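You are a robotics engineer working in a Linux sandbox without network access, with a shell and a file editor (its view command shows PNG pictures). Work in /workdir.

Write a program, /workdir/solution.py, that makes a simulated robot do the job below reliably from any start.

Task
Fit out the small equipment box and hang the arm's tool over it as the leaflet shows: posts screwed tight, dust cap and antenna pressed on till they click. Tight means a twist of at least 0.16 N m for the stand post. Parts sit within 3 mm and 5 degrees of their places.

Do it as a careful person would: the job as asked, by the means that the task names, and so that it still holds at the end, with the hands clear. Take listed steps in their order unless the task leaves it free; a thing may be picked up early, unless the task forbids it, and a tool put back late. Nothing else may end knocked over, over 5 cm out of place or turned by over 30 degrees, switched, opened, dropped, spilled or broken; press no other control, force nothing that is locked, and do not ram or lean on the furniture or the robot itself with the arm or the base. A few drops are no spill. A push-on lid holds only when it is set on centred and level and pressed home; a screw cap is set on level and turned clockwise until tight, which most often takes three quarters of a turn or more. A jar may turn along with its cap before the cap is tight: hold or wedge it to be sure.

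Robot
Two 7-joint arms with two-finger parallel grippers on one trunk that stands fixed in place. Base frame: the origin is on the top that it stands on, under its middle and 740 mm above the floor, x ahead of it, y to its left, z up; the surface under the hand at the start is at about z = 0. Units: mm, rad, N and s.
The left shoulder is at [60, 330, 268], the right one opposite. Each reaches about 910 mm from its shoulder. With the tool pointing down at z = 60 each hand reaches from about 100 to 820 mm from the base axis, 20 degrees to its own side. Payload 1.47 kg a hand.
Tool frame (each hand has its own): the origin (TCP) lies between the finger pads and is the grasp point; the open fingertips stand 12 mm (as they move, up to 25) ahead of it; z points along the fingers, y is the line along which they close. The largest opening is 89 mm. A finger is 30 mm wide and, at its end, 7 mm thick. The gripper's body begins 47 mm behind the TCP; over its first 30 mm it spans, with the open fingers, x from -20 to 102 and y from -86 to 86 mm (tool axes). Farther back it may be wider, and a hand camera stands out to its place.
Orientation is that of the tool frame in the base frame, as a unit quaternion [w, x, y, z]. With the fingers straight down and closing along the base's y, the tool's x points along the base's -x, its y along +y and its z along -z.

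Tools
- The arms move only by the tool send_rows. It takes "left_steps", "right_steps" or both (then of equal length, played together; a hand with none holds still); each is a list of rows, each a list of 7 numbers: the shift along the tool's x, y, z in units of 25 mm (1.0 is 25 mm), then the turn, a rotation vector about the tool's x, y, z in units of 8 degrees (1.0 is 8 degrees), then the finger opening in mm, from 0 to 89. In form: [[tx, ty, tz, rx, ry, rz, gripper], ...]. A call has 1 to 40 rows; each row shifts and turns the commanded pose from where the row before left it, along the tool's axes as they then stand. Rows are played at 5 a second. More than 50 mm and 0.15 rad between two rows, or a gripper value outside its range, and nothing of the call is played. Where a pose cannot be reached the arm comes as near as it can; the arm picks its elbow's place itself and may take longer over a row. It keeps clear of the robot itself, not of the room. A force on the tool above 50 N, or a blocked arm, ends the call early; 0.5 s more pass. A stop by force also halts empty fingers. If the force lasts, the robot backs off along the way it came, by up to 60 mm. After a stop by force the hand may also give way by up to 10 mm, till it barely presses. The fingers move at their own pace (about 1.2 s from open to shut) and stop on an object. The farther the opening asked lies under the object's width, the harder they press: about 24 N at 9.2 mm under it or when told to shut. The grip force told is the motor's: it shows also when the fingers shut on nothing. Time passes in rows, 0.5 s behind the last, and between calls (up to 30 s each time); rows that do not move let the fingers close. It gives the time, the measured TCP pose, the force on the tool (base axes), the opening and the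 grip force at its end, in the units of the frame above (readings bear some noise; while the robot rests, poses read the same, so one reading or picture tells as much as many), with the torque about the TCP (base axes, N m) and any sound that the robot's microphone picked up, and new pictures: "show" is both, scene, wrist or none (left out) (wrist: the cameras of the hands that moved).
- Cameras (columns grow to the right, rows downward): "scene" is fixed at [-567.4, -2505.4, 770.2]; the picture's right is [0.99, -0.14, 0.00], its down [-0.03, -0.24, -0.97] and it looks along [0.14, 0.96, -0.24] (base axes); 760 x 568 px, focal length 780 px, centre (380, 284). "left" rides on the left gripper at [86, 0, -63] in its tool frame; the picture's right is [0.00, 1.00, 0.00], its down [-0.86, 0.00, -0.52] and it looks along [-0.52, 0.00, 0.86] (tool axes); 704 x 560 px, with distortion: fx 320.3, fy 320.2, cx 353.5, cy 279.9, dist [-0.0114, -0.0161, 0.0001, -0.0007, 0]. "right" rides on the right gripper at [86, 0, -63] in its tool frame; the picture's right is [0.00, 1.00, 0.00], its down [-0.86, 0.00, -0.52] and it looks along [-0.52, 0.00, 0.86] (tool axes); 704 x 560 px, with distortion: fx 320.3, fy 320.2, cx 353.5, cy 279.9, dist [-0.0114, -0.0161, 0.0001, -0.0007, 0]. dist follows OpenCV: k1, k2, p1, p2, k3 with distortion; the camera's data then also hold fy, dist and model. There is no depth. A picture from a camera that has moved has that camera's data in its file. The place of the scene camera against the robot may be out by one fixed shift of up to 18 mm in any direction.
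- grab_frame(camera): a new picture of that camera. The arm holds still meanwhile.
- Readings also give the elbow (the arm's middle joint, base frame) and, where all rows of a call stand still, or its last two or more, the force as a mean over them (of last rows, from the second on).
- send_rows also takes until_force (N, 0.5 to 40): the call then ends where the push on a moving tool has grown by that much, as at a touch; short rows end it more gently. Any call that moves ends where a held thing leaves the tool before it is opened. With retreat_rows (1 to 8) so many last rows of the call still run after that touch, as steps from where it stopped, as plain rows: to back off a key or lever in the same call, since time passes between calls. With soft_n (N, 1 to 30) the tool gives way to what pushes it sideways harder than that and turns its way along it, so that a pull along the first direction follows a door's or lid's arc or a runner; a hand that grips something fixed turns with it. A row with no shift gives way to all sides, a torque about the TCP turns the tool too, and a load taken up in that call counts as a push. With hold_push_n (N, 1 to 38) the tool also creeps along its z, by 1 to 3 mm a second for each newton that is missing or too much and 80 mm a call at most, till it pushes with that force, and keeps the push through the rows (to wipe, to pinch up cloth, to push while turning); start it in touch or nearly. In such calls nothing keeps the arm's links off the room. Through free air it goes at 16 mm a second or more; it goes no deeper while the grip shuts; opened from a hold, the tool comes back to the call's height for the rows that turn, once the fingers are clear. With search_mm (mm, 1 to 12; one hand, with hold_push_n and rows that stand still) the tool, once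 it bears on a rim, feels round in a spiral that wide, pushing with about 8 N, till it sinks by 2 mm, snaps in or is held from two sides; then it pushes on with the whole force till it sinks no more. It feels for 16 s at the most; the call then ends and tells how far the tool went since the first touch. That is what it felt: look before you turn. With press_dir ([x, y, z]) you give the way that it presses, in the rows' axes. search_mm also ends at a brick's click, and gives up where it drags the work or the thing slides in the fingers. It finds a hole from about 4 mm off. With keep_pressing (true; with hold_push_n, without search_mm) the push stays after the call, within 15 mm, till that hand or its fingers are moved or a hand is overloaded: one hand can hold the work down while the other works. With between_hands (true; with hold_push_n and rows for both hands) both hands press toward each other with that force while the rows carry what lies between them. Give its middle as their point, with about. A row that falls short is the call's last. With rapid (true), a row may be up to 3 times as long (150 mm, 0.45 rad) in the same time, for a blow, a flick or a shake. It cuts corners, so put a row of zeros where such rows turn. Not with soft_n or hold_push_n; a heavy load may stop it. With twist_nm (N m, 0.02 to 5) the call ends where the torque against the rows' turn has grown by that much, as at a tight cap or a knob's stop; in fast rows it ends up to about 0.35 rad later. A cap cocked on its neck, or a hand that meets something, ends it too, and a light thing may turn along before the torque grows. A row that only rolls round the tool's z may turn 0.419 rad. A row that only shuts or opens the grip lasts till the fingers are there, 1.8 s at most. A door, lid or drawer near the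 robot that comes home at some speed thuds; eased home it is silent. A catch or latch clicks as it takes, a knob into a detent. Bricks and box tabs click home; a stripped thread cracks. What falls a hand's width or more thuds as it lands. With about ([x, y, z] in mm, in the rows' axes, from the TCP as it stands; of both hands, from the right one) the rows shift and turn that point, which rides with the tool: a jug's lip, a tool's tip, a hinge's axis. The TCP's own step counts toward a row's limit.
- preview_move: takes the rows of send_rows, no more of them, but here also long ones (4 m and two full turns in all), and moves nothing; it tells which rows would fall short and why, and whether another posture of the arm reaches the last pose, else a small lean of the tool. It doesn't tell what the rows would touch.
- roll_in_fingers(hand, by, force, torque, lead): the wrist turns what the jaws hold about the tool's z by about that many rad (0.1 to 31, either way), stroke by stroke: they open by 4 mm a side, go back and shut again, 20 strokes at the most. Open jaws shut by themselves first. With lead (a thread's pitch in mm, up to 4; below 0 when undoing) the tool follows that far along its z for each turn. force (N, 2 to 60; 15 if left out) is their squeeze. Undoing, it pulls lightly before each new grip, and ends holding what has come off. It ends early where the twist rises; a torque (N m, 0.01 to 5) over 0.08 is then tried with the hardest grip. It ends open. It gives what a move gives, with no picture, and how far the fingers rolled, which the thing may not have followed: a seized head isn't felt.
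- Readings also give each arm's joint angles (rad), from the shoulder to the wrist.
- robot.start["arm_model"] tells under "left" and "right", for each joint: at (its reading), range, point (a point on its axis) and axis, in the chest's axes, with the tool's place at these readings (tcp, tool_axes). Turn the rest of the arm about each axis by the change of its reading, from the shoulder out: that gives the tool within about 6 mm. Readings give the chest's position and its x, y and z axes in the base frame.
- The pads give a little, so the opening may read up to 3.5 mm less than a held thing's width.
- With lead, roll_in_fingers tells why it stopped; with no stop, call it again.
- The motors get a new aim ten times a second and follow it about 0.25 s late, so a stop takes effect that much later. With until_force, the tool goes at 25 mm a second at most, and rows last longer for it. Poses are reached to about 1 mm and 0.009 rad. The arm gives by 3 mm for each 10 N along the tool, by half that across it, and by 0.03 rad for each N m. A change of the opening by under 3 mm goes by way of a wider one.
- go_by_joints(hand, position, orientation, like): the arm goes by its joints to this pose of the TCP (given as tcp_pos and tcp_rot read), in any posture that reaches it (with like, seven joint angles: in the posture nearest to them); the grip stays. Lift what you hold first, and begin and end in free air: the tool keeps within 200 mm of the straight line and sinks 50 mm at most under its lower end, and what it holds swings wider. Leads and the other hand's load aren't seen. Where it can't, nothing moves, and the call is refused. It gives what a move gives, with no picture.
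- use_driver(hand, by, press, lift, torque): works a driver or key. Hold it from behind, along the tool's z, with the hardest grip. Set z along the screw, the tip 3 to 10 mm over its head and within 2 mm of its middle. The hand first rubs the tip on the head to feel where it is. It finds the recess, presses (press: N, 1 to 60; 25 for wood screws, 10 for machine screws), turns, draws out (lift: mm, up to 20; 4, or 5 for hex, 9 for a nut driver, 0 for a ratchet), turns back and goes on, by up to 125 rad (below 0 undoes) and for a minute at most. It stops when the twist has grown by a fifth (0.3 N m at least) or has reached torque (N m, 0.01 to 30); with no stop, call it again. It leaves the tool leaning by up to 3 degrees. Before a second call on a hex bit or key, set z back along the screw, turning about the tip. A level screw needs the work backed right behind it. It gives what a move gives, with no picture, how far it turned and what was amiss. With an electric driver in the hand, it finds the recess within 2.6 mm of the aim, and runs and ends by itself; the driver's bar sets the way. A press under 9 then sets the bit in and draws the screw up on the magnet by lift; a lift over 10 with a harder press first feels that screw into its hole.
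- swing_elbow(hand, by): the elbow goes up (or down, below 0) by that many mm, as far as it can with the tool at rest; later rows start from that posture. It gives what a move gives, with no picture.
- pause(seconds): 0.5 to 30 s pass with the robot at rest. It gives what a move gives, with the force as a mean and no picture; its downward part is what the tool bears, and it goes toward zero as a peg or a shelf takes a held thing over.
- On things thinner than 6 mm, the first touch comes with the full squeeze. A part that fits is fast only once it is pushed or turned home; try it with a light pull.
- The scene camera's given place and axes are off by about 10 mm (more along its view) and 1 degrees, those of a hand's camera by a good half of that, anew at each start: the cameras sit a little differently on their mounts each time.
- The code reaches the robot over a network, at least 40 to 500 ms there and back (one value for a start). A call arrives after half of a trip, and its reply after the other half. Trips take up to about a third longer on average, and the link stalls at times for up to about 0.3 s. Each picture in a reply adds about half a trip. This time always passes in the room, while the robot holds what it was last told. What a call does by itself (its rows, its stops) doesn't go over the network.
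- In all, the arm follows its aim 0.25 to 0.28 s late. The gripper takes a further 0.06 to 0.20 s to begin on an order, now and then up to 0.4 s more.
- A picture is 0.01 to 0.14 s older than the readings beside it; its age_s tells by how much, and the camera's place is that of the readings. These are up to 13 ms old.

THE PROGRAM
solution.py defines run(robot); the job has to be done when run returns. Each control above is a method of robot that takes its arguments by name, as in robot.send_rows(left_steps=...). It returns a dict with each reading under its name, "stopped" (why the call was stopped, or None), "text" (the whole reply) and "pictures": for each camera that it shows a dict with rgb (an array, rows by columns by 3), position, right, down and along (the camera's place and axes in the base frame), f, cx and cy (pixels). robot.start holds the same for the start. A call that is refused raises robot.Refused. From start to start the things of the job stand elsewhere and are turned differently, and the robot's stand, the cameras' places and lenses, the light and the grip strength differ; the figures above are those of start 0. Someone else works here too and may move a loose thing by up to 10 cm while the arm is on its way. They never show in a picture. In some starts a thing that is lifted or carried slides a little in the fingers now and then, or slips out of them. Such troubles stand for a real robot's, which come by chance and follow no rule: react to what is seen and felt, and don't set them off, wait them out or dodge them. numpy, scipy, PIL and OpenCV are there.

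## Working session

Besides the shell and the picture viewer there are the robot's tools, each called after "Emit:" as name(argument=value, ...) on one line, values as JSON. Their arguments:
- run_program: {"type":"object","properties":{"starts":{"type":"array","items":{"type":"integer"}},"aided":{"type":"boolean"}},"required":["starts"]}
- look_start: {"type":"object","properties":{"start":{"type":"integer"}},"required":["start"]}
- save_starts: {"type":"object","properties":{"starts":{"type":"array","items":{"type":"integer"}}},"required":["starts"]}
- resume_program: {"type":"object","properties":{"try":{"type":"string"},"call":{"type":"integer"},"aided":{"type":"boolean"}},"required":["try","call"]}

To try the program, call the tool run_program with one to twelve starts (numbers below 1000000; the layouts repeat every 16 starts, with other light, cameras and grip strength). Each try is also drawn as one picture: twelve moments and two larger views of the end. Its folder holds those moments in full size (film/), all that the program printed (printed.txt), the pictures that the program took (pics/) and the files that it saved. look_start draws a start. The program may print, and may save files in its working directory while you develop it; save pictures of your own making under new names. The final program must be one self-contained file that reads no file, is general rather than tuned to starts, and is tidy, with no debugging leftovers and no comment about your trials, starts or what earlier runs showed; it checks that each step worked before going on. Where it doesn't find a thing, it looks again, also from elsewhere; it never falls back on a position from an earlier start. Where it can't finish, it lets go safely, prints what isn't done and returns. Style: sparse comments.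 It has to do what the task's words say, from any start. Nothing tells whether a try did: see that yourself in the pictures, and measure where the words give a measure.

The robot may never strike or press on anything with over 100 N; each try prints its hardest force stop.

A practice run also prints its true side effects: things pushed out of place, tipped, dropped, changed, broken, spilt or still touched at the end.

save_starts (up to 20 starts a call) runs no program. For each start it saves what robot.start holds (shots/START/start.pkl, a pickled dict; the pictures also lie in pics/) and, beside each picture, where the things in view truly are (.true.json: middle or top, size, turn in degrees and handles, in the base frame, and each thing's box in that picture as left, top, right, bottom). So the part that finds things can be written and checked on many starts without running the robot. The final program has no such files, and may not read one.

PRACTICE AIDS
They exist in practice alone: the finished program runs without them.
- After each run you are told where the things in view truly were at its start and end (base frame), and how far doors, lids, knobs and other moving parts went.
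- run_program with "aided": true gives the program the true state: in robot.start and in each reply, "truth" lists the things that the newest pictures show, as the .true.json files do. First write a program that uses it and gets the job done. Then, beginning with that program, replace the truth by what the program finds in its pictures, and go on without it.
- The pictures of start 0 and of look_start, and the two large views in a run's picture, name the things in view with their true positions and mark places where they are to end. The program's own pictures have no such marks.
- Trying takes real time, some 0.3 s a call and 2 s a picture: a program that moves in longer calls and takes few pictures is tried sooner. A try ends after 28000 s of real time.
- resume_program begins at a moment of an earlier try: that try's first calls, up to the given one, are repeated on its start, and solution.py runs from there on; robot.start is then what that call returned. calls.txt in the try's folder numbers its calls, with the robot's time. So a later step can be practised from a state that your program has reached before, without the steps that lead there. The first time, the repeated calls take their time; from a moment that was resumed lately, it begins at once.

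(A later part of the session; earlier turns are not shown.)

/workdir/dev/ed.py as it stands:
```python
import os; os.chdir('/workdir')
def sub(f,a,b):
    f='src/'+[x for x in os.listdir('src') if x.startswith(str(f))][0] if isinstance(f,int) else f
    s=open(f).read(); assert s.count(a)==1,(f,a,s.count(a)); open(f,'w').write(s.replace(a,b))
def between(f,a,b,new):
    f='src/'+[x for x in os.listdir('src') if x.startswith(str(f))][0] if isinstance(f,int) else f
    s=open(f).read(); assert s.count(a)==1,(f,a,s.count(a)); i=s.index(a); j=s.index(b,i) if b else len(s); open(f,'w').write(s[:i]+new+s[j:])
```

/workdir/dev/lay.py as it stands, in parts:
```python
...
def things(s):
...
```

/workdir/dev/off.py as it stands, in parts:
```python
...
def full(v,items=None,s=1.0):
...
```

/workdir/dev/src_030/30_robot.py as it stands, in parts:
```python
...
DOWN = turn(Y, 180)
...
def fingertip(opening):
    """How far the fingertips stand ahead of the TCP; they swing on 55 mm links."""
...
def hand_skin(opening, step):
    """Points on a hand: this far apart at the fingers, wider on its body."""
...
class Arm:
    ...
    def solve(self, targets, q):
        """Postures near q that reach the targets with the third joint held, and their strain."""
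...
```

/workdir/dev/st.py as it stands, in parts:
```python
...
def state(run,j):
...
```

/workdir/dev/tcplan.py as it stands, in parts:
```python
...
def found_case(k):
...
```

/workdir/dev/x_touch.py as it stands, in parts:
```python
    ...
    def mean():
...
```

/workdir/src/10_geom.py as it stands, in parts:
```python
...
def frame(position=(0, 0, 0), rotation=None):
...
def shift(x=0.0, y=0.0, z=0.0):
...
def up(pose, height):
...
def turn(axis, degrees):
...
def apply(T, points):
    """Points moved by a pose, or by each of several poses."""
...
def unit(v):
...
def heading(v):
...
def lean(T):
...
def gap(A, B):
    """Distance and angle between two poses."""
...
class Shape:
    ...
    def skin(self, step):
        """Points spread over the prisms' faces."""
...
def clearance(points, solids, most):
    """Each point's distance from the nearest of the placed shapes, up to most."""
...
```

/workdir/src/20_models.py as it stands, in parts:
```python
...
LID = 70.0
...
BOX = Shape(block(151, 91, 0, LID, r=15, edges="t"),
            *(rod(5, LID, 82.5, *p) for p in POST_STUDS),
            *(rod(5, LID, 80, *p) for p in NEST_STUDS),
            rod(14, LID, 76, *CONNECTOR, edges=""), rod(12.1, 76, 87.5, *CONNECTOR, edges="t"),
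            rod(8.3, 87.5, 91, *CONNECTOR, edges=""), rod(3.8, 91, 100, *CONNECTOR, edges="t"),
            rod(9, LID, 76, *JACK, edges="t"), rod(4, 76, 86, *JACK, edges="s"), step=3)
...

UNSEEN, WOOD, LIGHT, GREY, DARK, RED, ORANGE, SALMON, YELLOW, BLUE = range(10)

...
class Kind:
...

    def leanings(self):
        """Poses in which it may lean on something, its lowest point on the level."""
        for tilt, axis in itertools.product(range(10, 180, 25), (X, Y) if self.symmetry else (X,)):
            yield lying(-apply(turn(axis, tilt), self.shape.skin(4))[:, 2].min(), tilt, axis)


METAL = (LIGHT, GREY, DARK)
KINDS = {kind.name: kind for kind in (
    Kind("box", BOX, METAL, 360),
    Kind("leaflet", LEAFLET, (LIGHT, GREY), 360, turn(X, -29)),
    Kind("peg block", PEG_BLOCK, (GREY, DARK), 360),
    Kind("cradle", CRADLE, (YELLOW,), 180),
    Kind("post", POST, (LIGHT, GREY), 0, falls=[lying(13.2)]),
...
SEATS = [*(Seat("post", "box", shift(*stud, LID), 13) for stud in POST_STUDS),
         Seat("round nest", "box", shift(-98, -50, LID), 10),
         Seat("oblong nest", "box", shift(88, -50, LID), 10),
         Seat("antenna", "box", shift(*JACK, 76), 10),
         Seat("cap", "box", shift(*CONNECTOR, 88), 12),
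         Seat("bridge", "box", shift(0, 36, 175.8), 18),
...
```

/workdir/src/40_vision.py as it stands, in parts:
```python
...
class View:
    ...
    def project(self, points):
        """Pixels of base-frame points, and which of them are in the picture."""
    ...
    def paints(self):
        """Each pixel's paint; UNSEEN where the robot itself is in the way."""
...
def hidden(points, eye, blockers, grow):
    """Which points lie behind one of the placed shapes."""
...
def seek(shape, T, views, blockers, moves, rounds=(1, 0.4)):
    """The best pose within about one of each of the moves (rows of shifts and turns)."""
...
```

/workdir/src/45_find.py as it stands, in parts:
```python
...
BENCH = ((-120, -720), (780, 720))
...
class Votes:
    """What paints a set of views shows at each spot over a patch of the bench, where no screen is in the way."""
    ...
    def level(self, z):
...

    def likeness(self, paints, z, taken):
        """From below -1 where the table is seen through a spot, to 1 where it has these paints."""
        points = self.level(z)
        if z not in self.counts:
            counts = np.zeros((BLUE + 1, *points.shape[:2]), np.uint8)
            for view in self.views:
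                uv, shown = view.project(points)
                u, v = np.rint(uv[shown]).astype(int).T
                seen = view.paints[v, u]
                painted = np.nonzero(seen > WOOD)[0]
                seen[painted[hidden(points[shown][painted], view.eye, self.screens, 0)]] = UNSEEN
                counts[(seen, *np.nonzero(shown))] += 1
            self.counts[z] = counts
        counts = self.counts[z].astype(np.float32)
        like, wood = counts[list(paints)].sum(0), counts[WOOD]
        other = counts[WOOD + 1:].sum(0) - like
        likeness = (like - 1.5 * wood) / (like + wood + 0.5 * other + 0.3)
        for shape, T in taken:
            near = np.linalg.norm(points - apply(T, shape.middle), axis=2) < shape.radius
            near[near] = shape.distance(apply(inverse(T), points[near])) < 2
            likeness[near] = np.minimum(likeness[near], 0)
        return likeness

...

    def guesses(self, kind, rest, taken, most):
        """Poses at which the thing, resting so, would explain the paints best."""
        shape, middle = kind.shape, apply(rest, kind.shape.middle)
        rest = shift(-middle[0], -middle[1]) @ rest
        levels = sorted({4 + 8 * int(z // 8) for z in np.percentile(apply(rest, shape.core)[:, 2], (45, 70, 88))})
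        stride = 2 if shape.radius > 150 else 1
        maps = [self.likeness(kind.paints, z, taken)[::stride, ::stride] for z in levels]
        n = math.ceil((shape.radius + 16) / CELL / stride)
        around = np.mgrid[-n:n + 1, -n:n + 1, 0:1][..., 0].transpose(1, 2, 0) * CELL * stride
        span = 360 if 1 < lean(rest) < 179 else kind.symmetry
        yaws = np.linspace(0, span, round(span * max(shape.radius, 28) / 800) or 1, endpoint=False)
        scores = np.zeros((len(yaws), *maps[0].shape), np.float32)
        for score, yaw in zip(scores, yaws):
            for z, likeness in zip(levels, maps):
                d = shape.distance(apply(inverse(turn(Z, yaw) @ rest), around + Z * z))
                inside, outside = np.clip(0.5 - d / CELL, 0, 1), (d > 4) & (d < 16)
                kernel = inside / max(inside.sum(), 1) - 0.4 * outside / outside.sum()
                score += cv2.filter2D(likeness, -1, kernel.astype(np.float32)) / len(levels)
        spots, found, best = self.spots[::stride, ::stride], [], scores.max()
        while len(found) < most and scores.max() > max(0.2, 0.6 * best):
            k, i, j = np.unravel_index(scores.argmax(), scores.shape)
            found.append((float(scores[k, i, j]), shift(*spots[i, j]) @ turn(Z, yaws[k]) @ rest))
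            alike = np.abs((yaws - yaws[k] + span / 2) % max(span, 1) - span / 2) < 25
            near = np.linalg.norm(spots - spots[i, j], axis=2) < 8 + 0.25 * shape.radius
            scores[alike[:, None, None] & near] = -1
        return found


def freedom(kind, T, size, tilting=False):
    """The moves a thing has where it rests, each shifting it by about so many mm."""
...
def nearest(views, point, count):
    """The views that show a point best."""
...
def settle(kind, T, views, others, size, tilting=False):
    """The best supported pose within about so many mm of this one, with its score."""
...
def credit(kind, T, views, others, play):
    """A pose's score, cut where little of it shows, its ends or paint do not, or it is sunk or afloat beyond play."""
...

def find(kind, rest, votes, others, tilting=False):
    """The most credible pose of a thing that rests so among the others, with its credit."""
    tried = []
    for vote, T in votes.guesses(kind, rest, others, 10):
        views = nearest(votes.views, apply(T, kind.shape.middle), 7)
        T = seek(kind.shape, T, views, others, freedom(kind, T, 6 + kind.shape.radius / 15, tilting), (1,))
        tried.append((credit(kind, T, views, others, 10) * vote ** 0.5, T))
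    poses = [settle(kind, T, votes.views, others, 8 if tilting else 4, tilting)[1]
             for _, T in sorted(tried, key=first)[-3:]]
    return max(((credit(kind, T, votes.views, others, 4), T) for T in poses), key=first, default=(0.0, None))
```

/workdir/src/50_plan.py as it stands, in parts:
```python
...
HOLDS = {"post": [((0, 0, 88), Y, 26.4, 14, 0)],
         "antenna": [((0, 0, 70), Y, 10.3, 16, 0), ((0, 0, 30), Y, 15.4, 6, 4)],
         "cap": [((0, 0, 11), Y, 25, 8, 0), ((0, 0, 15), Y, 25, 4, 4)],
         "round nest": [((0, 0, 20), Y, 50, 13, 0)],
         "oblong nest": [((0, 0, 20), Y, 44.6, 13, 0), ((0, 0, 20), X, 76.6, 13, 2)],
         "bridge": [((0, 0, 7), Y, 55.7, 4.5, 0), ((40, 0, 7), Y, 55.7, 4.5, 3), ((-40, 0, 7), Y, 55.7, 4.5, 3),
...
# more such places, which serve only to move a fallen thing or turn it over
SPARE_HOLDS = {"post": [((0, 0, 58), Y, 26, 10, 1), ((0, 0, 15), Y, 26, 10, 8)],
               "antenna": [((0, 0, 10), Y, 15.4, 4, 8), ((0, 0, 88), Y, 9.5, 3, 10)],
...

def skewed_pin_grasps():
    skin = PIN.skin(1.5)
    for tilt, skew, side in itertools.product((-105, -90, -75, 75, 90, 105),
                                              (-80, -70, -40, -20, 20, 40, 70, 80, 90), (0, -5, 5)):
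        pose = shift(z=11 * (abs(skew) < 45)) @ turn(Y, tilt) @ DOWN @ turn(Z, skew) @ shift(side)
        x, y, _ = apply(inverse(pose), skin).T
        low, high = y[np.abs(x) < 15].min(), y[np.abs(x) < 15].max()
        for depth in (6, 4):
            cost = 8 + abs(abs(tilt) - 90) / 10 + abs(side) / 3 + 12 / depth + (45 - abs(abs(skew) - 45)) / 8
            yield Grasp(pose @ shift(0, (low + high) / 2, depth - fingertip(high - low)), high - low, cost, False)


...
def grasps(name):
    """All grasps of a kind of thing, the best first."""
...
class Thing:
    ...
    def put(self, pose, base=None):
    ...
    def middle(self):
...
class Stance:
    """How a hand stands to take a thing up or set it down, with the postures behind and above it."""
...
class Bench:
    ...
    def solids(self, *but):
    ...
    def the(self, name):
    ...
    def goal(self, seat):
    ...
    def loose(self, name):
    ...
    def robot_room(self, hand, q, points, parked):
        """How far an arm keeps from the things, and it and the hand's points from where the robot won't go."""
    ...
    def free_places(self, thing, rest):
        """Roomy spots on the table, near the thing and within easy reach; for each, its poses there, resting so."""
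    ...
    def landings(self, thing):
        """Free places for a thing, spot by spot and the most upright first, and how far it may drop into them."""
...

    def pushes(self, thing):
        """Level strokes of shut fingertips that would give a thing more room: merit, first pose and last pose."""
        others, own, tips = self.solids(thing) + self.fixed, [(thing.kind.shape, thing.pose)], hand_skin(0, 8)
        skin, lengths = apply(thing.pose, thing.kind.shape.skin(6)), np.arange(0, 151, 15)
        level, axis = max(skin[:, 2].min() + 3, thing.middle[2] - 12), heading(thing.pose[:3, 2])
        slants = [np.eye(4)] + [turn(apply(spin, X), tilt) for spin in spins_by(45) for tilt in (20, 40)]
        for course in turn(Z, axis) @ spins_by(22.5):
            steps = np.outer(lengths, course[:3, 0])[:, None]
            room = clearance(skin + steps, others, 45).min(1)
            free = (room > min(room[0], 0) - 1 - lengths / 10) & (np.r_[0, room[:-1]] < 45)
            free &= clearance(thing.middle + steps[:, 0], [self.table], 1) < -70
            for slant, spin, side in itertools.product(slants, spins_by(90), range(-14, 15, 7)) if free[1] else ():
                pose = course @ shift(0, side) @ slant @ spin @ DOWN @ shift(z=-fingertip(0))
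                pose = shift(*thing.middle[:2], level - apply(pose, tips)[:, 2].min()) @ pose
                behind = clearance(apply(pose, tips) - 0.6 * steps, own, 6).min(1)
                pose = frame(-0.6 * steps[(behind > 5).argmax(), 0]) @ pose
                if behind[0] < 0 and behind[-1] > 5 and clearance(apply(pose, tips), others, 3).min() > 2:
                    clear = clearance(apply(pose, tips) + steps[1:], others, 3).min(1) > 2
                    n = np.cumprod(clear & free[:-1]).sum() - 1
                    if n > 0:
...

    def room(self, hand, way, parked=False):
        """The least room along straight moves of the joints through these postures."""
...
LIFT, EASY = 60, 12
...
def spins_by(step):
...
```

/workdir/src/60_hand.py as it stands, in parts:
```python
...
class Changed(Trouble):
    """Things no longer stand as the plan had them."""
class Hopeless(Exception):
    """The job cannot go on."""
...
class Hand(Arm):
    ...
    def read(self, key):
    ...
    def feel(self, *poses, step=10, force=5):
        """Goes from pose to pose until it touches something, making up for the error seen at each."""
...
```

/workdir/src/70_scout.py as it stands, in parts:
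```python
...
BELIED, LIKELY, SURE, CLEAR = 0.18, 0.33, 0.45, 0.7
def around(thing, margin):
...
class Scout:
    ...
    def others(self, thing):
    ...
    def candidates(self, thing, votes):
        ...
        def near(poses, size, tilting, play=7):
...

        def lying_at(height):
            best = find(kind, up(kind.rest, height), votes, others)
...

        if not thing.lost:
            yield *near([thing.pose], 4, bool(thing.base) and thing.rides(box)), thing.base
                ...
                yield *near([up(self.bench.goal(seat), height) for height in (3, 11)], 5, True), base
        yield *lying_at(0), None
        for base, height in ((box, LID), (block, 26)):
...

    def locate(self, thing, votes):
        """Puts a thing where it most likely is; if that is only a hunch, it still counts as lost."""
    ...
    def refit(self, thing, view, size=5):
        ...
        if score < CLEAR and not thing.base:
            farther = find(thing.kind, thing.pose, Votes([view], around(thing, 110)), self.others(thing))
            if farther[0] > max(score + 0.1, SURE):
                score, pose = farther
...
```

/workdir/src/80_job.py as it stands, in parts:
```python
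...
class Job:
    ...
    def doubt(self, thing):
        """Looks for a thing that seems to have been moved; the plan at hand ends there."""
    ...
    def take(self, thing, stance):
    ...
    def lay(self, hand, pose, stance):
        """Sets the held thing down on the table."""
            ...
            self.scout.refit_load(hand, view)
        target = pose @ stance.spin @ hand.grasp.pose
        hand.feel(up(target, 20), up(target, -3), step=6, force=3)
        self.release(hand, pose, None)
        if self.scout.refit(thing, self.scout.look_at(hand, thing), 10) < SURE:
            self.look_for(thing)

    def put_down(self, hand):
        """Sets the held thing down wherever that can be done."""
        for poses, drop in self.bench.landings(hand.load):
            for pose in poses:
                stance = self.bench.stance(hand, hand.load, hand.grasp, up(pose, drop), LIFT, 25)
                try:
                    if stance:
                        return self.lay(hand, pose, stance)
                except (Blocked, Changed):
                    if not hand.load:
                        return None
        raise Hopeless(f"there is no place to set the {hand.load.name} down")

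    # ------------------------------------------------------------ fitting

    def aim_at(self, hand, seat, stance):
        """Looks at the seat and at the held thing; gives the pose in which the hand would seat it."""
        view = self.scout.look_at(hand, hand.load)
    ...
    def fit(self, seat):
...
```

View /workdir/pics/m.png

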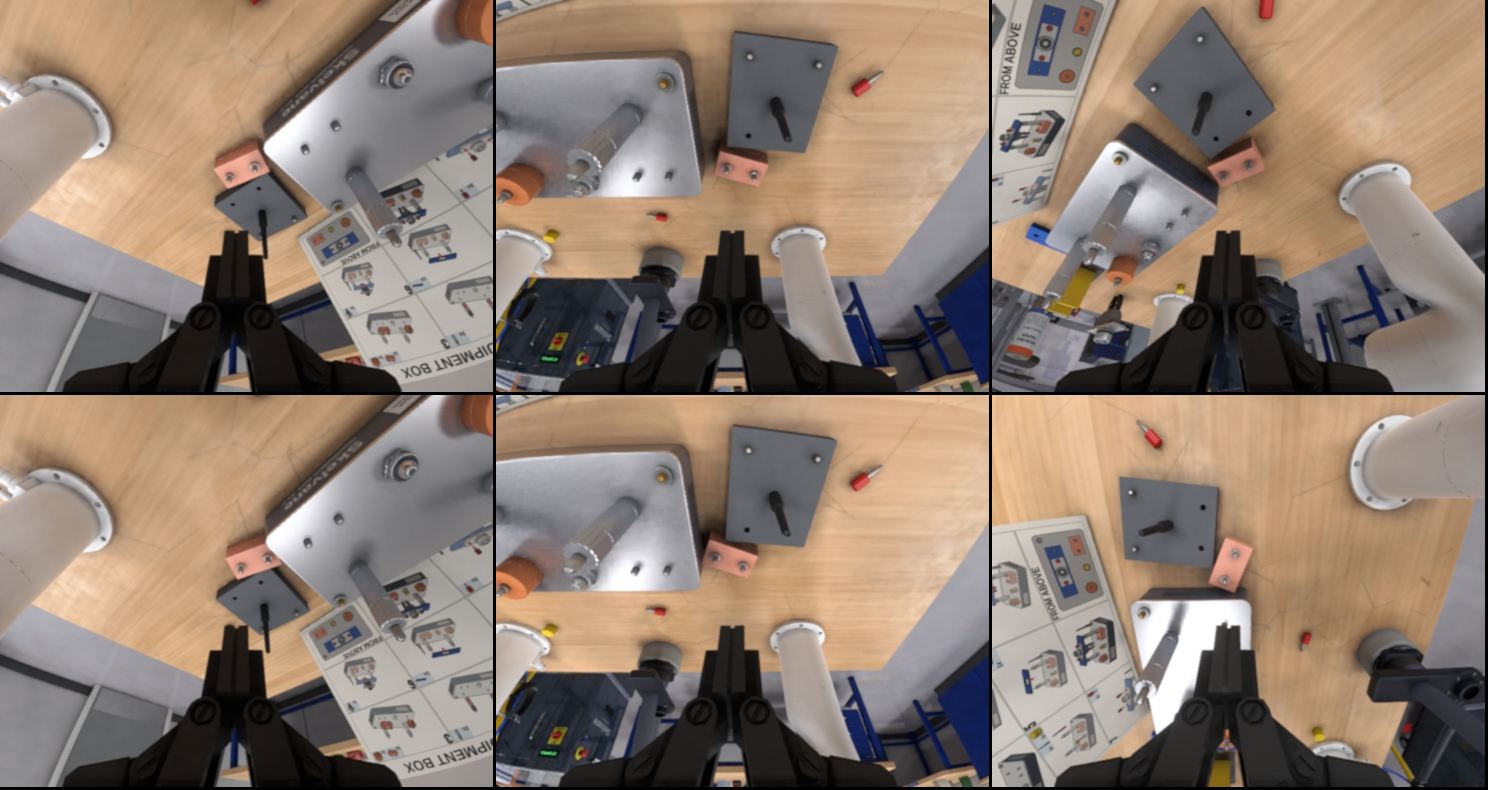

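```bash
cd /workdir && cp -r src dev/src_032 && cat dev/tfall.py && cat src/60_hand.py
```

```text
exec(open('/workdir/dev/st.py').read())
rs=np.random.default_rng(int(sys.argv[1])); names=sys.argv[3:]
runs=[r for r in sorted(glob.glob('/workdir/runs/028_start*')) if os.path.exists(r+'/state9.pk')]
for j,seat in enumerate(SEATS):
    k=KINDS[seat.name]
    if j in (0,9) or names and k.name.split()[0] not in names: continue
    for rest in k.falls:
      for rep in range(int(sys.argv[2])):
        run=runs[rs.integers(len(runs))]; J=state(run.split('/')[-1],j); b=J.bench; th=b.loose(seat.name)[0]
        for o in b.loose(seat.name)[1:]: b.things.remove(o)
        while True:
            s=rs.uniform(0,.7); p=th.middle*(1-s)+s*b.goal(seat)[:3,3]+rs.normal(0,50,3); T=shift(p[0],p[1])@turn(Z,rs.uniform(0,360))@rest
            P=apply(T,k.shape.skin(6))
            if clearance(P,b.solids(th)+b.fixed,5).min()>2 and clearance(P,[b.table],1).max()<-10: break
        th.put(T); out=[]; t0=time.time(); room=clearance(P,b.solids(th)+b.fixed,99).min()
        def carry(t,p,seat=None):
            out.append(f"{p.take.hand.name[0]} t{180-lean(p.take.grasp.pose):.0f} w{p.take.grasp.width} {p.take.grasp.cost:.0f}+{p.take.cost:.0f}+{p.leave.cost:.0f}"+('' if seat else f' ->l{lean(p.goal):.0f}'))
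            t.put(p.goal,seat and b.the(seat.base)); t.seat=seat
        J.carry=carry
        try: J.fit(seat)
        except Hopeless: out.append('!!FAIL')
        print(f"{k.name[:6]} l{lean(rest):.0f} {run[-2:]} ({T[0,3]:.0f},{T[1,3]:.0f}) room {room:.0f}:",' | '.join(out),f'{time.time()-t0:.0f}s',flush=True)


# ---------------------------------------------------------------- working a hand

HOP = 0.4  # rad; with a load, longer moves by the joints are refused where the wrist is nearly straight


class Trouble(Exception):
    """Something did not go as planned; the step may be tried again."""


class Blocked(Trouble):
    """An arm could not get where it was sent."""


class Changed(Trouble):
    """Things no longer stand as the plan had them."""


class Hopeless(Exception):
    """The job cannot go on."""


class Link:
    """The robot's controls, its last reply, and whether the last thing heard was a part snapping home."""

    def __init__(self, robot):
        self.robot, self.reading, self.snapped = robot, robot.start, False

    def call(self, control, **arguments):
        reply = getattr(self.robot, control)(**arguments)
        for sound in re.findall("snap|click|pop", " ".join(re.findall("heard:.*", reply.get("text", "")))):
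            self.snapped = sound != "pop"
        if "left_tcp_pos" in reply:
            self.reading = reply
        return reply


class Hand(Arm):
    """An arm with its gripper and camera, what it was last told, and what it holds."""

    def __init__(self, link, name):
        super().__init__(link.reading, name)
        self.link, self.camera, self.failed = link, Camera(), []
        self.side = np.sign(self.points[0, 1])
        self.aim, self.opening = self.pose, 89
        self.load = self.grasp = None
        self.parked = self.posture(shift(390, 520 * self.side, 400) @ turn(Z, 120 * self.side) @ DOWN)

    def read(self, key):
        return self.link.reading[f"{self.name}_{key}"]

    @property
    def pose(self):
        w, x, y, z = self.read("tcp_rot")
        return frame(self.read("tcp_pos"), Rotation.from_quat([x, y, z, w]).as_matrix())

    @property
    def joints(self):
        return np.array(self.read("joint angles"))

    @property
    def width(self):
        return min(max(round(self.read("grip_width")), 0), 89)

    @property
    def load_pose(self):
        return self.pose @ inverse(self.grasp.pose)

    @property
    def skin(self):
        """Points on the hand and on what it holds."""
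        points = hand_skin(self.width, 15)
        if self.load:
            points = np.vstack([points, apply(inverse(self.grasp.pose), self.load.kind.shape.skin(15))])
        return points

    def posture(self, pose):
        (postures,), (strains,) = self.postures(pose[None])
        return postures[strains.argmin()] if strains.min() < np.inf else None

    def doubt(self, pose):
        """A cost for poses near those that this hand has failed at, and for working without its camera."""
        gaps = (gap(pose, other) for other in self.failed)
        return 4 * self.camera.blind + sum(2 + 10 * (angle < 20) for distance, angle in gaps if distance < 30)

    def look(self):
        view = View(self.link.call("grab_frame", camera=self.name)["pictures"][self.name], self.camera, POLE)
        self.camera.places.append(apply(inverse(self.pose), view.told[:3, 3]))
        view.robot_parts = POLE + [(gripper(self.width), view.hand_pose)]
        return view

    def send(self, rows, **options):
        return self.link.call("send_rows", **{f"{self.name}_steps": rows}, show="none", **options)

    def grip(self, opening):
        self.opening = min(opening, 89)
        self.send([[0, 0, 0, 0, 0, 0, self.opening]])

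    def check_load(self):
        """Follows the load, and tells if it has left the fingers."""
        if not self.load:
            return
        self.load.put(self.load_pose)
        if abs(self.width - self.grasp.width) > 3:
            self.grip(0)
            if self.width < 4:
                thing, self.load = self.load, None
                thing.lost = True
                raise Trouble(f"the {thing.name} slipped out of the fingers")
            self.grasp = Grasp(self.grasp.pose, self.width, self.grasp.cost, self.grasp.exact)

    def line(self, *poses, step=25, **options):
        """Goes straight through these poses; tells whether it got to the last."""
        rows, last = [], self.aim
        for pose in poses:
            distance, angle = gap(last, pose)
            n = max(1, math.ceil(distance / step), math.ceil(angle / 6))
            twist = rotvec(last[:3, :3].T @ pose[:3, :3]) / n
            for k in range(n):
                axes = last[:3, :3] @ Rotation.from_rotvec(twist * k).as_matrix()
                move = axes.T @ (pose[:3, 3] - last[:3, 3]) / n
                rows.append([*(move / 25).tolist(), *(np.degrees(twist) / 8).tolist(), self.opening])
            last = pose
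        replies = (self.send(rows[k:k + 40], **options) for k in range(0, len(rows), 40))
        arrived = not any(reply["stopped"] or "out of reach" in reply["text"] for reply in replies)
        self.aim = last if arrived else self.pose
        self.check_load()
        return arrived

    def feel(self, *poses, step=10, force=5):
        """Goes from pose to pose until it touches something, making up for the error seen at each."""
        lag = np.zeros(3)
        for pose in poses:
            if not self.line(shift(*lag) @ pose, step=step, until_force=force):
                return False
            lag = np.clip(lag + 0.7 * (pose - self.pose)[:3, 3], -2.5, 2.5)
        return True

    def press(self, force, **options):
        """Pushes straight down with so many newtons, and then eases any sideways strain."""
        self.send([[0, 0, 0, 0, 0, 0, self.opening]] * 4, hold_push_n=force,
                  press_dir=(-self.pose[2, :3]).tolist(), **options)
        self.aim = self.pose
        self.check_load()
        for _ in range(3):
            strain = np.multiply(self.read("wrist_force"), (1, 1, 0))
            if np.linalg.norm(strain) > 4:
                self.line(shift(*0.2 * strain) @ self.aim)
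                self.aim = self.pose

    def roll(self, by, **options):
        reply = self.link.call("roll_in_fingers", hand=self.name, by=by, force=30,
                               lead=math.copysign(PITCH, by), **options)
        self.aim, self.opening = self.pose, self.width
        return reply["text"]

    def twist(self, torque):
        """Turns what the fingers grip slowly clockwise; tells whether it resists with this torque."""
        self.grip(0)
        reply = self.send([[0, 0, 0, 0, 0, 0.2, 0]] * 30, twist_nm=torque)
        self.aim = self.pose
        return "torque grew" in (reply["stopped"] or "") or self.read("moment")[2] > 0.85 * torque

    def by_joints(self, pose, q):
        x, y, z, w = Rotation.from_matrix(pose[:3, :3]).as_quat().tolist()
        try:
            self.link.call("go_by_joints", hand=self.name, position=pose[:3, 3].tolist(),
                           orientation=[w, x, y, z], like=q.tolist())
        except self.link.robot.Refused:
            return False
        self.aim = pose if gap(self.pose, pose)[0] < 10 else self.pose
        return True

    def swing(self, start, q):
        """Follows a straight move of the joints, in parts where the arm would stray; tells whether it got there."""
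        stride = math.inf if not self.load else 3 * HOP if min(start[5], q[5]) > 0.5 else HOP
        path = self.forward(np.linspace(start, q, 9))[0]
        places, size = path[:, :3, 3], np.abs(q - start).max()
        stray = np.linalg.norm(places - np.linspace(places[0], places[-1], 9), axis=1).max()
        whole = size < stride and stray < 140 and places[:, 2].min() > places[[0, -1], 2].min() - 30
        if not (whole and self.by_joints(path[-1], q)):
            if size > HOP:
                via = max((start + s * (q - start) for s in (0.5, 0.4, 0.6)), key=lambda v: min(abs(v[5]), 0.4))
                return self.swing(start, via) and self.swing(via, q)
            self.line(*path[2::2])
        stopped = self.link.reading["stopped"]
        self.check_load()
        if stopped:
            raise Blocked(f"the {self.name} arm was stopped on its way")
        return gap(self.pose, path[-1])[0] < 10 and np.abs(self.joints - q).max() < 1.2
```

```bash
cd /workdir && export OMP_NUM_THREADS=1 OPENBLAS_NUM_THREADS=1; cat > /tmp/e.py <<'E'
exec(open('/workdir/dev/ed.py').read())
between(20,"        for tilt, axis in itertools.product(range(10, 180, 25)","\n\nMETAL",
"""        for tilt, roll in itertools.product(range(10, 180, 25), range(0, self.symmetry or 1, 45)):
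            pose = turn(X, tilt) @ turn(Z, roll)
            yield up(pose, -apply(pose, self.shape.skin(4))[:, 2].min())
""")
sub(20,"UNSEEN, WOOD, LIGHT, GREY, DARK, RED, ORANGE, SALMON, YELLOW, BLUE = range(10)","UNSEEN, WOOD, LIGHT, GREY, DARK, RED, ORANGE, SALMON, YELLOW, BLUE = range(10)")
between(45,"    def likeness(self, paints, z, taken):","        for shape, T in taken:",
'''    def count(self, z):
        """How often each paint shows at each spot of a level, and whether any does where the table should."""
        points = self.level(z)
        counts, foreign = np.zeros((BLUE + 1, *points.shape[:2]), np.uint8), np.zeros(points.shape[:2], bool)
        for view in self.views:
            uv, shown = view.project(points)
            u, v = np.rint(uv[shown]).astype(int).T
            seen = np.full(shown.shape, UNSEEN)
            seen[shown] = view.paints[v, u]
            painted, eye = seen > WOOD, view.eye
            beyond = eye + (points[painted] - eye) * eye[2] / max(eye[2] - z, 10)
            foreign[painted] |= ~hidden(beyond, eye, self.screens, 4)
            seen[painted] *= ~hidden(points[painted], eye, self.screens, 0)
            counts[(seen[shown], *np.nonzero(shown))] += 1
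        return counts, foreign

    def likeness(self, paints, z, taken):
        """From below -1 where the table is seen through a spot, to 1 where it has these paints."""
        if z not in self.counts:
            self.counts[z] = self.count(z)
        points, counts, foreign = self.level(z), self.counts[z][0].astype(np.float32), self.counts[z][1]
        like, wood = counts[list(paints)].sum(0), counts[WOOD]
        other = counts[WOOD + 1:].sum(0) - like
        vague = counts[[paint for paint in paints if paint in METAL]].sum(0) * ~foreign
        likeness = (like - 0.4 * vague - 1.5 * wood) / (like + wood + 0.5 * other + 0.3)
''')
sub(45,'''    def guesses(self, kind, rest, taken, most):
        """Poses at which the thing, resting so, would explain the paints best."""''','''    def guesses(self, kind, rest, ground, taken, most):
        """Poses at which the thing, resting so over a placed shape, would explain the paints best."""''')
sub(45,"        spots, found, best = self.spots","        scores *= clearance(self.level(10)[::stride, ::stride], [ground], 30) < 20\n        spots, found, best = self.spots")
between(45,"def find(kind, rest, votes",None,'''def find(kind, rests, ground, votes, others, tilting=False):
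    """The most credible pose of a thing that rests in one of these ways among the others, with its credit."""
    tried = []
    for rest in rests:
        for vote, T in votes.guesses(kind, rest, ground, others, 10):
            views = nearest(votes.views, apply(T, kind.shape.middle), 7)
            T = seek(kind.shape, T, views, others, freedom(kind, T, 6 + kind.shape.radius / 15, tilting), (1,))
            tried.append((credit(kind, T, views, others, 10) * vote ** 0.5, T))
    poses = [settle(kind, T, votes.views, others, 8 if tilting else 4, tilting)[1]
             for _, T in sorted(tried, key=first)[-(24 if tilting else 3):]]
    return max(((credit(kind, T, votes.views, others, 4), T) for T in poses), key=first, default=(0.0, None))
''')
between(70,"        def lying_at(height):","        if not thing.lost:",'''        def resting(rests, base, tilting=False):
            height, ground = {None: 0, block: 26, box: LID}[base], base and (base.kind.shape, base.pose)
            return find(kind, [up(T, height) for T in rests], ground or self.bench.table, votes, others, tilting)

        def lying_on(base):
            best = resting([kind.rest], base)
            for fall in kind.falls if thing.local is not None or best[0] < SURE else ():
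                flat = resting([fall], base)
                score, pose = near([flat[1]], 2, True, 3)
                score, pose = max(flat, (score - 0.05, pose), key=first)
                best = max(best, (score + (0.08 if lean(fall) > 179 else -0.03), pose), key=first)
            return best

''')
between(70,"        yield *lying_at(0), None","    def locate(",'''        bases = [None] + [base for base in (box, block) if kind.name in HOLDS and not base.lost]
        for base in bases:
            yield *lying_on(base), base
        for base in bases if kind.name in HOLDS and thing.local is not None and votes.patch is not BENCH else ():
            score, pose = resting(kind.leanings(), base, True)
            yield score - 0.06, pose, base

''')
sub(70,"""            farther = find(thing.kind, thing.pose, Votes([view], around(thing, 110)), self.others(thing))
""","""            votes = Votes([view], around(thing, 110))
            farther = find(thing.kind, [thing.pose], self.bench.table, votes, self.others(thing))
""")
E
python3 /tmp/e.py; rm -f dev/found/*; (timeout 560 python3 dev/tcase.py 0 104 105 2 15 19 23 35 57 60 8 110 111 > /tmp/o1 2>&1 & timeout 560 python3 dev/tcase.py 0 106 109 16 17 21 73 74 83 84 1 90 > /tmp/o2 2>&1; wait); cat /tmp/o1 /tmp/o2
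```

```text
104 tool 67 ok 25 11 14 24 51* 7 13 133s
105 tool 67 WRONG [426.53  74.09 165.99] l3 36 36 22 8 29 24 -6 87s
2 post 105 ok 2 2 2 31 18 6 53* 4 7 34s
15 post 36 ok 1 6 4 7 15 45* 35 8 32s
19 post 36 ok 2 6 37 10 14 42* 14 9 28s
23 post 90 ok -0 2 5 47* 21 8 30 6 24 37s
35 post 90 ok 2 2 50* 6 14 37* 5 11 34s
57 post 90 ok 3 5 3 50* 10 7 52* 12 5 32s
60 post 90 WRONG [ 500.05 -275.32   13.2 ] l90 1 2 1 43 5 26 25 3 23 45s
8 tool 16 ok 15 21 29 8 61* 56s
110 oblong nest 0 ok 3 66* 7s
111 oblong nest 0 ok 2 66* 8s
106 tool 67 ok 10 17 24 37 50* 7 24 141s
109 tool 67 ok 4 24 17 8 53* 8 -6 89s
16 post 36 ok 1 5 4 9 12 48* 7 10 39s
17 post 36 ok 1 1 -0 4 11 42* 2 7 38s
21 post 36 ok 1 3 24 7 12 51* 10 22 32s
73 post 60 ok 2 3 3 7 7 42* 5 5 36s
74 post 60 ok 3 7 11 11 9 51* 3 18 32s
83 post 90 ok 1 12 5 55* 3 27 53* 2 4 37s
84 post 90 ok 1 3 54* 23 7 51* 25 10 29s
1 tool 180 ok 27 76* 5s
90 tool 82 ok 26 62* 5s
```

```bash
cd /workdir && export OMP_NUM_THREADS=1 OPENBLAS_NUM_THREADS=1; cat src/30_robot.py | sed -n 1,50p; cat > /tmp/e.py <<'E'
exec(open('/workdir/dev/ed.py').read())
sub(50,'''         "round nest": [((0, 0, 20), Y, 50, 13, 0)],
         "oblong nest": [((0, 0, 20), Y, 44.6, 13, 0), ((0, 0, 20), X, 76.6, 13, 2)],''',
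'''         "round nest": [((0, 0, 20), Y, 50, 13, 0), ((0, 0, 32), Y, 50, 4, 8)],
         "oblong nest": [((0, 0, 20), Y, 44.6, 13, 0), ((0, 0, 20), X, 76.6, 13, 2), ((0, 0, 32), Y, 44.6, 4, 8)],''')
between(50,'SPARE_HOLDS = {','\n\ndef skewed',
'''SPARE_HOLDS = {"post": [((0, 0, 58), Y, 26, 10, 1), ((0, 0, 36), Y, 26, 10, 5), ((0, 0, 15), Y, 26, 10, 8),
                        ((0, 0, 113), Y, 10, 4, 12)],
               "antenna": [((0, 0, 50), Y, 10.3, 4, 3), ((0, 0, 10), Y, 15.4, 4, 8), ((0, 0, 88), Y, 9.5, 3, 10)],
               "cap": [((0, 0, 4), Y, 25, 4, 4), ((0, 0, 10), Z, 20, 6, 4)],
               "round nest": [((0, 0, 27), Z, 54, 10, 6), ((0, 0, 6), Y, 50, 4, 8), ((0, 0, 49), Y, 8, 6, 10)],
               "oblong nest": [((22, 0, 27), Z, 54, 10, 8), ((0, 0, 49), X, 52, 6, 8), ((26, 0, 20), Y, 44.6, 6, 8),
                               ((0, 0, 6), Y, 44.6, 4, 8), ((22, 0, 49), X, 8, 6, 12), ((22, 0, 49), Y, 8, 6, 14)],
               "bridge": [((80, 0, 7), Y, 55.7, 4.5, 12)],
               "tool": [((0, 0, 74), Y, 33.6, 12, 3), ((0, 0, 74), X, 55.4, 12, 3), ((40, 0, 98), Y, 44, 6, 12),
                        ((0, 0, 28), Y, 16, 6, 14)],
               "pin": [((0, 0, -10), Y, 5.6, 4, 8), ((0, 0, 4), Y, 16, 4, 8)]}
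''')
between(50,"    def pushes(self, thing):","    def room(self, hand, way",
'''    def strokes(self, thing, course, steps):
        """Poses of shut fingertips just behind a thing, with a cost and how many of the steps they can go on."""
        others, own, tips = self.solids(thing) + self.fixed, [(thing.kind.shape, thing.pose)], hand_skin(0, 8)
        heights = apply(thing.pose, thing.kind.shape.skin(6))[:, 2]
        slants = [np.eye(4)] + [turn(apply(spin, X), tilt) for spin in spins_by(45) for tilt in (20, 40)]
        sides = np.linspace(-0.6, 0.6, 5) * max(thing.kind.shape.radius, 24)
        levels = np.linspace(heights.min() + 3, heights.max() - 8, 3)
        for slant, spin, side, level in itertools.product(slants, spins_by(90), sides, levels):
            pose = course @ shift(0, side) @ slant @ spin @ DOWN @ shift(z=-fingertip(0))
            pose = shift(*thing.middle[:2], level - apply(pose, tips)[:, 2].min()) @ pose
            points = apply(pose, tips)
            behind = clearance(points[points[:, 2] < heights.max() + 6] - 0.6 * steps, own, 6).min(1)
            back = -0.6 * steps[(behind > 4).argmax(), 0]
            if behind[0] < 0 and behind[-1] > 4 and clearance(points + back, others, 3).min() > 2:
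                clear = np.cumprod(clearance(points + back + steps[1:], others, 3).min(1) > 2).sum()
                yield frame(back) @ pose, lean(slant) / 8 + abs(side) / 3 + (level - levels[0]) / 8, clear

    def pushes(self, thing):
        """Level strokes that would give a thing more room: merit, first pose and last pose."""
        skin, lengths = apply(thing.pose, thing.kind.shape.skin(6)), np.arange(0, 151, 15)
        for course in turn(Z, heading(thing.pose[:3, 2 if 20 < lean(thing.pose) < 160 else 0])) @ spins_by(22.5):
            steps = np.outer(lengths, course[:3, 0])[:, None]
            room = clearance(skin + steps, self.solids(thing) + self.fixed, 45)
            least, gain = room.min(1), room.mean(1) - room[0].mean()
            free = (least > min(least[0], 0) - 1 - lengths / 10) & (np.r_[0, least[:-1]] < 45)
            free = np.cumprod(free & (clearance(thing.middle + steps[:, 0], [self.table], 1) < -70)).sum()
            for pose, cost, clear in self.strokes(thing, course, steps) if free > 1 else ():
                n = min(free, clear) - 1
                if n > 0 and gain[n] >= 0:
                    yield least[n] / 2 + gain[n] + lengths[n] / 20 - cost, pose, frame(steps[n + 1, 0]) @ pose

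    def shove(self, thing):
        """The best push that a hand can reach: the hand, its posture behind the stroke, and the stroke's ends."""
        options = [(merit - 3 * hand.doubt(start), hand, start, end)
                   for merit, start, end in self.pushes(thing) for hand in self.hands]
        for _, hand, start, end in sorted(options, key=first, reverse=True):
            way = np.array([*(start @ shift(z=-d) for d in (Stance.BACK, 50, 25, 12, 0)), end])
            points, posture = apply(way, hand_skin(0, 8)), hand.posture(start)
            if posture is not None and clearance(points[:-1], self.solids() + self.fixed, 3).min() > 2:
                q, strain = hand.solve(way, posture)
                smooth = strain.max() < 8 and np.abs(q - posture).max() < 1
                if smooth and self.robot_room(hand, q, points, True).min() > 6:
                    return hand, q[0], start, end
        return None

''')
E
python3 /tmp/e.py; cat > /tmp/a.py <<'E'
exec(open('/workdir/dev/tcplan.py').read())
for n in HOLDS:
    t0=time.time(); print(n,len(grasps(n)),round(time.time()-t0,1),end='; ')
for k in (110,111,104):
    J,th,seat=found_case(k); t0=time.time(); p=J.bench.shove(th)
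    print(k,p and (p[0].name,p[2][:3,3],lean(p[2]),(p[3]-p[2])[:3,3]),time.time()-t0)
E
python3 /tmp/a.py & python3 dev/tcplan.py 110 111 104 2 15 23 35 57 73 83 8 1 90; wait
```

```text
# ---------------------------------------------------------------- the robot's build

DOWN = turn(Y, 180)
MOUNT = frame((86.15, 0.1, -63.65), turn(Y, -31.16)[:3, :3] @ turn(Z, 90)[:3, :3])
# what stands out from a gripper: the camera, its bracket, a housing opposite, and a plug
FITTINGS = Shape(block(20, 22, -100, -52, x=92), block(32, 14, -150, -85, x=62),
                 block(12, 17, -119, -81, x=-44), block(12, 13, -175, -150, y=50))
POLE = [(Shape(rod(48, 0, 75), block(82, 27, 60, 92, x=-10)), np.eye(4)),
        (Shape(rod(20, 0, 900)), shift(z=90) @ turn(Y, -16))]


def fingertip(opening):
    """How far the fingertips stand ahead of the TCP; they swing on 55 mm links."""
    return math.sqrt(55 ** 2 - (opening / 2 - 9) ** 2) - 30


@lru_cache(None)
def gripper(opening):
    tip, inner = fingertip(opening), opening / 2
    solids = [block(25, 52, -80, -47, x=5, r=12), block(38, 52, -150, -80, r=25)]
    for half, y0, y1, z0, z1 in ((15, inner, inner + 7, tip - 10, tip),
                                 (15, inner, inner + 13, tip - 42, tip - 10),
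                                 (15, inner + 2, inner + 25, tip - 55, tip - 38),
                                 (13, 20, 52 + 0.76 * inner, -95, tip - 52)):
        solids += [block(half, (y1 - y0) / 2, z0, z1, y=side * (y0 + y1) / 2) for side in (1, -1)]
    return Shape(*solids)


@lru_cache(None)
def hand_skin(opening, step):
    """Points on a hand: this far apart at the fingers, wider on its body."""
    shape = gripper(opening)
    fingers, body = shape.skin(step), shape.skin(2.5 * step)
    return np.vstack([fingers[fingers[:, 2] > -20], body[body[:, 2] <= -20], FITTINGS.skin(2.5 * step)])


class Arm:
    """One arm's joints, worked on many postures at once."""

    GIRTHS = np.array([52] * 5 + [52] * 2 + [46] * 5 + [44] * 4)
    UPPER = 5
    # third, fifth and sixth joint of the postures from which a pose is sought
    SEEDS = np.array([(0, 0, 1.4), (0, 1.6, 1.4), (0, -1.6, 1.4), (0, 0, -0.8),
                      (0.6, -0.6, 1.4), (-0.6, 0.6, 1.4), (0.3, 2.7, -1.2), (-0.3, -2.7, -1.2)])

    def __init__(self, start, name):
        model = start["arm_model"][name]
        chest = frame(start["chest position"], np.transpose(start["chest axes"]))
110 oblong nest [ 293. -199.   27.] l0 8+2+2 via l0 4s
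111 oblong nest [ 300. -184.   27.] l0 8+2+2 via l0 3s
104 tool [598. 207.  39.] l68 4+4+2 via l0 2s
2 post [ 520. -432.   25.] l105 3+0+2 via l0 1s
15 post [ 366. -266.   59.] l36 1+1+0 via l0 0s
23 post [514. -11.  13.] l90 14+7+0 via l90 6s
35 post [ 503. -119.   13.] l90 5+9+1 via l0 1s
57 post [ 520. -278.   15.] l90 3+0+1 via l0 0s
73 post [ 431. -294.   42.] l61 5+6+2 via l0 3s
83 post [ 303. -144.   13.] l90 3+2+1 via l0 1s
8 tool [315.  97.  67.] l16 0+1+0 direct 0s
1 tool [399. 526.  65.] l180 11+1+1 via l66 5s
90 tool [395. 506.  18.] l83 6+1+2 direct 1s
post 1309 0.5; antenna 854 0.3; cap 610 0.2; round nest 764 0.3; oblong nest 1668 0.8; bridge 323 0.2; tool 1128 1.2; pin 717 0.2; 110 ('left', array([ 323.28, -192.68,   70.26]), 180.0, array([-127.96,   43.02,    0.  ])) 17.154257774353027
111 ('left', array([ 354.33, -175.82,   52.43]), 159.99999999999997, array([-120.  ,   -0.33,    0.  ])) 4.9993603229522705
104 ('left', array([617.26, 127.89,  75.49]), 160.0, array([-50.99, 141.07,   0.  ])) 7.955251932144165
```

```bash
cd /workdir && export OMP_NUM_THREADS=1 OPENBLAS_NUM_THREADS=1; cat > /tmp/e.py <<'E'
exec(open('/workdir/dev/ed.py').read())
sub(80,'''        target = pose @ stance.spin @ hand.grasp.pose
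        hand.feel(up(target, 20)''','''        target = pose @ stance.spin @ hand.grasp.pose
        if max(gap(target, stance.pose)) > 8:
            raise Changed(f"the {thing.name} has shifted")
        hand.feel(up(target, 20)''')
between(80,"    def put_down(self, hand):","    # ------------------------------------------------------------ fitting",'''    def put_down(self, hand):
        """Sets the held thing down wherever that can be done, if need be just as it hangs."""
        thing = hand.load
        hanging = thing.kind.grounded(frame(axes=thing.pose[:3, :3]))
        anyhow = ((poses, drop) for drop in (0, 15) for poses in self.bench.free_places(thing, hanging))
        for poses, drop in itertools.chain(self.bench.landings(thing), anyhow):
            for pose in poses:
                stance = self.bench.stance(hand, thing, hand.grasp, up(pose, drop), LIFT, 25)
                try:
                    if stance:
                        return self.lay(hand, pose, stance)
                except (Blocked, Changed):
                    if not hand.load:
                        return None
        raise Hopeless(f"there is no place to set the {thing.name} down")

''')
between(20,"    def leanings(self):","\n\nMETAL",'''    def grounded(self, pose):
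        return up(pose, -apply(pose, self.shape.skin(4))[:, 2].min())

    def leanings(self):
        """Poses in which it may lean on something, its lowest point on the level."""
        return [self.grounded(turn(X, tilt) @ turn(Z, roll))
                for tilt in range(10, 180, 25) for roll in range(0, self.symmetry or 1, 45)]
''')
E
python3 /tmp/e.py; sed -n 1,74p src/10_geom.py; cat > dev/tfall.py <<'E'
exec(open('/workdir/dev/st.py').read())
rs=np.random.default_rng(int(sys.argv[1])); names=sys.argv[3:]
runs=[r for r in sorted(glob.glob('/workdir/runs/028_start*')+glob.glob('/workdir/runs/032_start*')) if os.path.exists(r+'/state9.pk')]
N=0
for j,seat in enumerate(SEATS):
    k=KINDS[seat.name]
    if j in (0,9) or names and k.name.split()[0] not in names: continue
    for rest in [*k.falls,k.rest]:
      if k.name in('post','antenna','tool') and rest is k.rest: continue
      for rep in range(int(sys.argv[2])):
        run=runs[rs.integers(len(runs))]; J=state(run.split('/')[-1],j); b=J.bench; th=b.loose(seat.name)[0]
        for o in b.loose(seat.name)[1:]: b.things.remove(o)
        for _ in range(20000):
            s=rs.uniform(0,1); p=th.middle*(1-s)+s*b.goal(seat)[:3,3]+rs.normal(0,60,3); T=shift(p[0],p[1])@turn(Z,rs.uniform(0,360))@rest
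            lid=clearance(apply(T,[k.shape.middle])*(1,1,0)+10*Z,[(BOX,b.the('box').pose)],5)[0]<-8
            T=up(T,70.*lid); P=apply(T,k.shape.skin(6)); room=clearance(P+(0,0,3*lid),b.solids(th)+b.fixed,99).min()
            if 0.5<room<12 and clearance(P,[b.table],1).max()<-10 and rs.uniform()<(.3 if lid else 1): break
        th.put(T,b.the('box') if lid else None); out=[]; t0=time.time()
        def carry(t,p,seat=None):
            out.append(f"{p.take.hand.name[0]} t{180-lean(p.take.grasp.pose):.0f} w{p.take.grasp.width} {p.take.grasp.cost:.0f}+{p.take.cost:.0f}+{p.leave.cost:.0f}"+('' if seat else f' ->l{lean(p.goal):.0f}'))
            t.put(p.goal,seat and b.the(seat.base)); t.seat=seat
        def shove(t):
            p=b.shove(t)
            if p:
                d=(p[3]-p[2])[:3,3]; p[0].failed.append(p[2]); t.put(frame(d-12*unit(d))@t.pose,t.base); out.append(f'SHOVE {d[:2].round()}')
            return bool(p)
        J.carry=carry; J.shove=shove; N+=1
        try: J.fit(seat)
        except Hopeless: out.append('!!FAIL')
        if len(out)>2 or 'FAIL' in out[-1] or 'SHOVE' in out[0]:
            pickle.dump((run,j,T,lid),open(f'/tmp/fall{sys.argv[1]}_{N}.pk','wb'))
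            print(f"{N} {k.name[:6]} l{lean(rest):.0f} {run[-2:]} ({T[0,3]:.0f},{T[1,3]:.0f}){' lid'*int(lid)} room {room:.0f}:",' | '.join(out[:5]+out[5:][-1:]),f'{time.time()-t0:.0f}s',flush=True)
print('total',N)
E
(timeout 500 python3 dev/tfall.py 1 4 post round oblong antenna > /tmp/o1 2>&1 & timeout 500 python3 dev/tfall.py 2 4 cap bridge tool pin > /tmp/o2 2>&1; wait); cat /tmp/o1 /tmp/o2
```

```text
"""Fits out the equipment box and hangs the gripper tool over it. Units: mm, N, degrees."""
import contextlib
import copy
import itertools
import math
import re
from collections import namedtuple
from functools import cached_property, lru_cache
from operator import itemgetter

import cv2
import numpy as np
from scipy.optimize import least_squares
from scipy.spatial.transform import Rotation

HANDS = ("left", "right")
X, Y, Z = np.eye(3)
first = itemgetter(0)


# ---------------------------------------------------------------- frames

def frame(position=(0, 0, 0), rotation=None):
    T = np.eye(4)
    T[:3, 3] = position
    if rotation is not None:
        T[:3, :3] = rotation
    return T


def shift(x=0.0, y=0.0, z=0.0):
    return frame((x, y, z))


def up(pose, height):
    return shift(z=height) @ pose


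def turn(axis, degrees):
    return frame(rotation=Rotation.from_rotvec(np.multiply(axis, math.radians(degrees))).as_matrix())


def inverse(T):
    return frame(-T[:3, :3].T @ T[:3, 3], T[:3, :3].T)


def apply(T, points):
    """Points moved by a pose, or by each of several poses."""
    offset = T[:3, 3] if T.ndim == 2 else T[:, None, :3, 3]
    return np.asarray(points, float) @ T[..., :3, :3].swapaxes(-1, -2) + offset


def unit(v):
    return v / np.maximum(np.linalg.norm(v, axis=-1, keepdims=True), 1e-9)


def rotvec(R):
    return Rotation.from_matrix(R).as_rotvec()


def heading(v):
    return math.degrees(math.atan2(v[1], v[0]))


def lean(T):
    return math.degrees(math.acos(np.clip(T[2, 2], -1, 1)))


def gap(A, B):
    """Distance and angle between two poses."""
    return (float(np.linalg.norm(A[:3, 3] - B[:3, 3])),
            math.degrees(np.linalg.norm(rotvec(A[:3, :3].T @ B[:3, :3]))))


3 post l90 47 (480,-30) room 9: r t90 w26 4+2+1 ->l90 | r t90 w26 3+0+0 ->l90 | r t90 w26 3+0+0 ->l90 | r t90 w26 3+0+0 ->l90 | r t90 w26 3+0+0 ->l90 | !!FAIL 48s
4 post l90 66 (463,-115) room 1: r t90 w26 15+6+0 ->l90 | r t90 w26 3+0+1 ->l0 | r t0 w26 0+0+0 7s
8 round  l90 46 (210,104) room 2: SHOVE [-10. 150.] | l t60 w50 13+7+0 32s
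20 oblong l90 77 (81,64) room 1: l t90 w54 10+11+2 ->l90 | l t30 w52 12+1+0 ->l0 | l t30 w45 5+2+1 38s
25 oblong l139 77 (259,158) room 1: SHOVE [-118.  -20.] | l t120 w77 8+5+2 ->l90 | l t30 w52 12+1+0 ->l0 | l t30 w45 5+2+1 61s
34 antenn l93 40 (341,-163) room 7: !!FAIL 10s
35 antenn l93 68 (365,-52) room 4: SHOVE [-150.   -3.] | r t90 w15 9+3+2 13s
total 36
6 cap l180 40 (253,60) room 4: SHOVE [-39. 145.] | l t120 w25 15+5+5 ->l90 | l t75 w25 7+8+4 73s
12 cap l0 36 (102,263) room 4: SHOVE [ 84. 124.] | l t30 w25 4+3+1 33s
```

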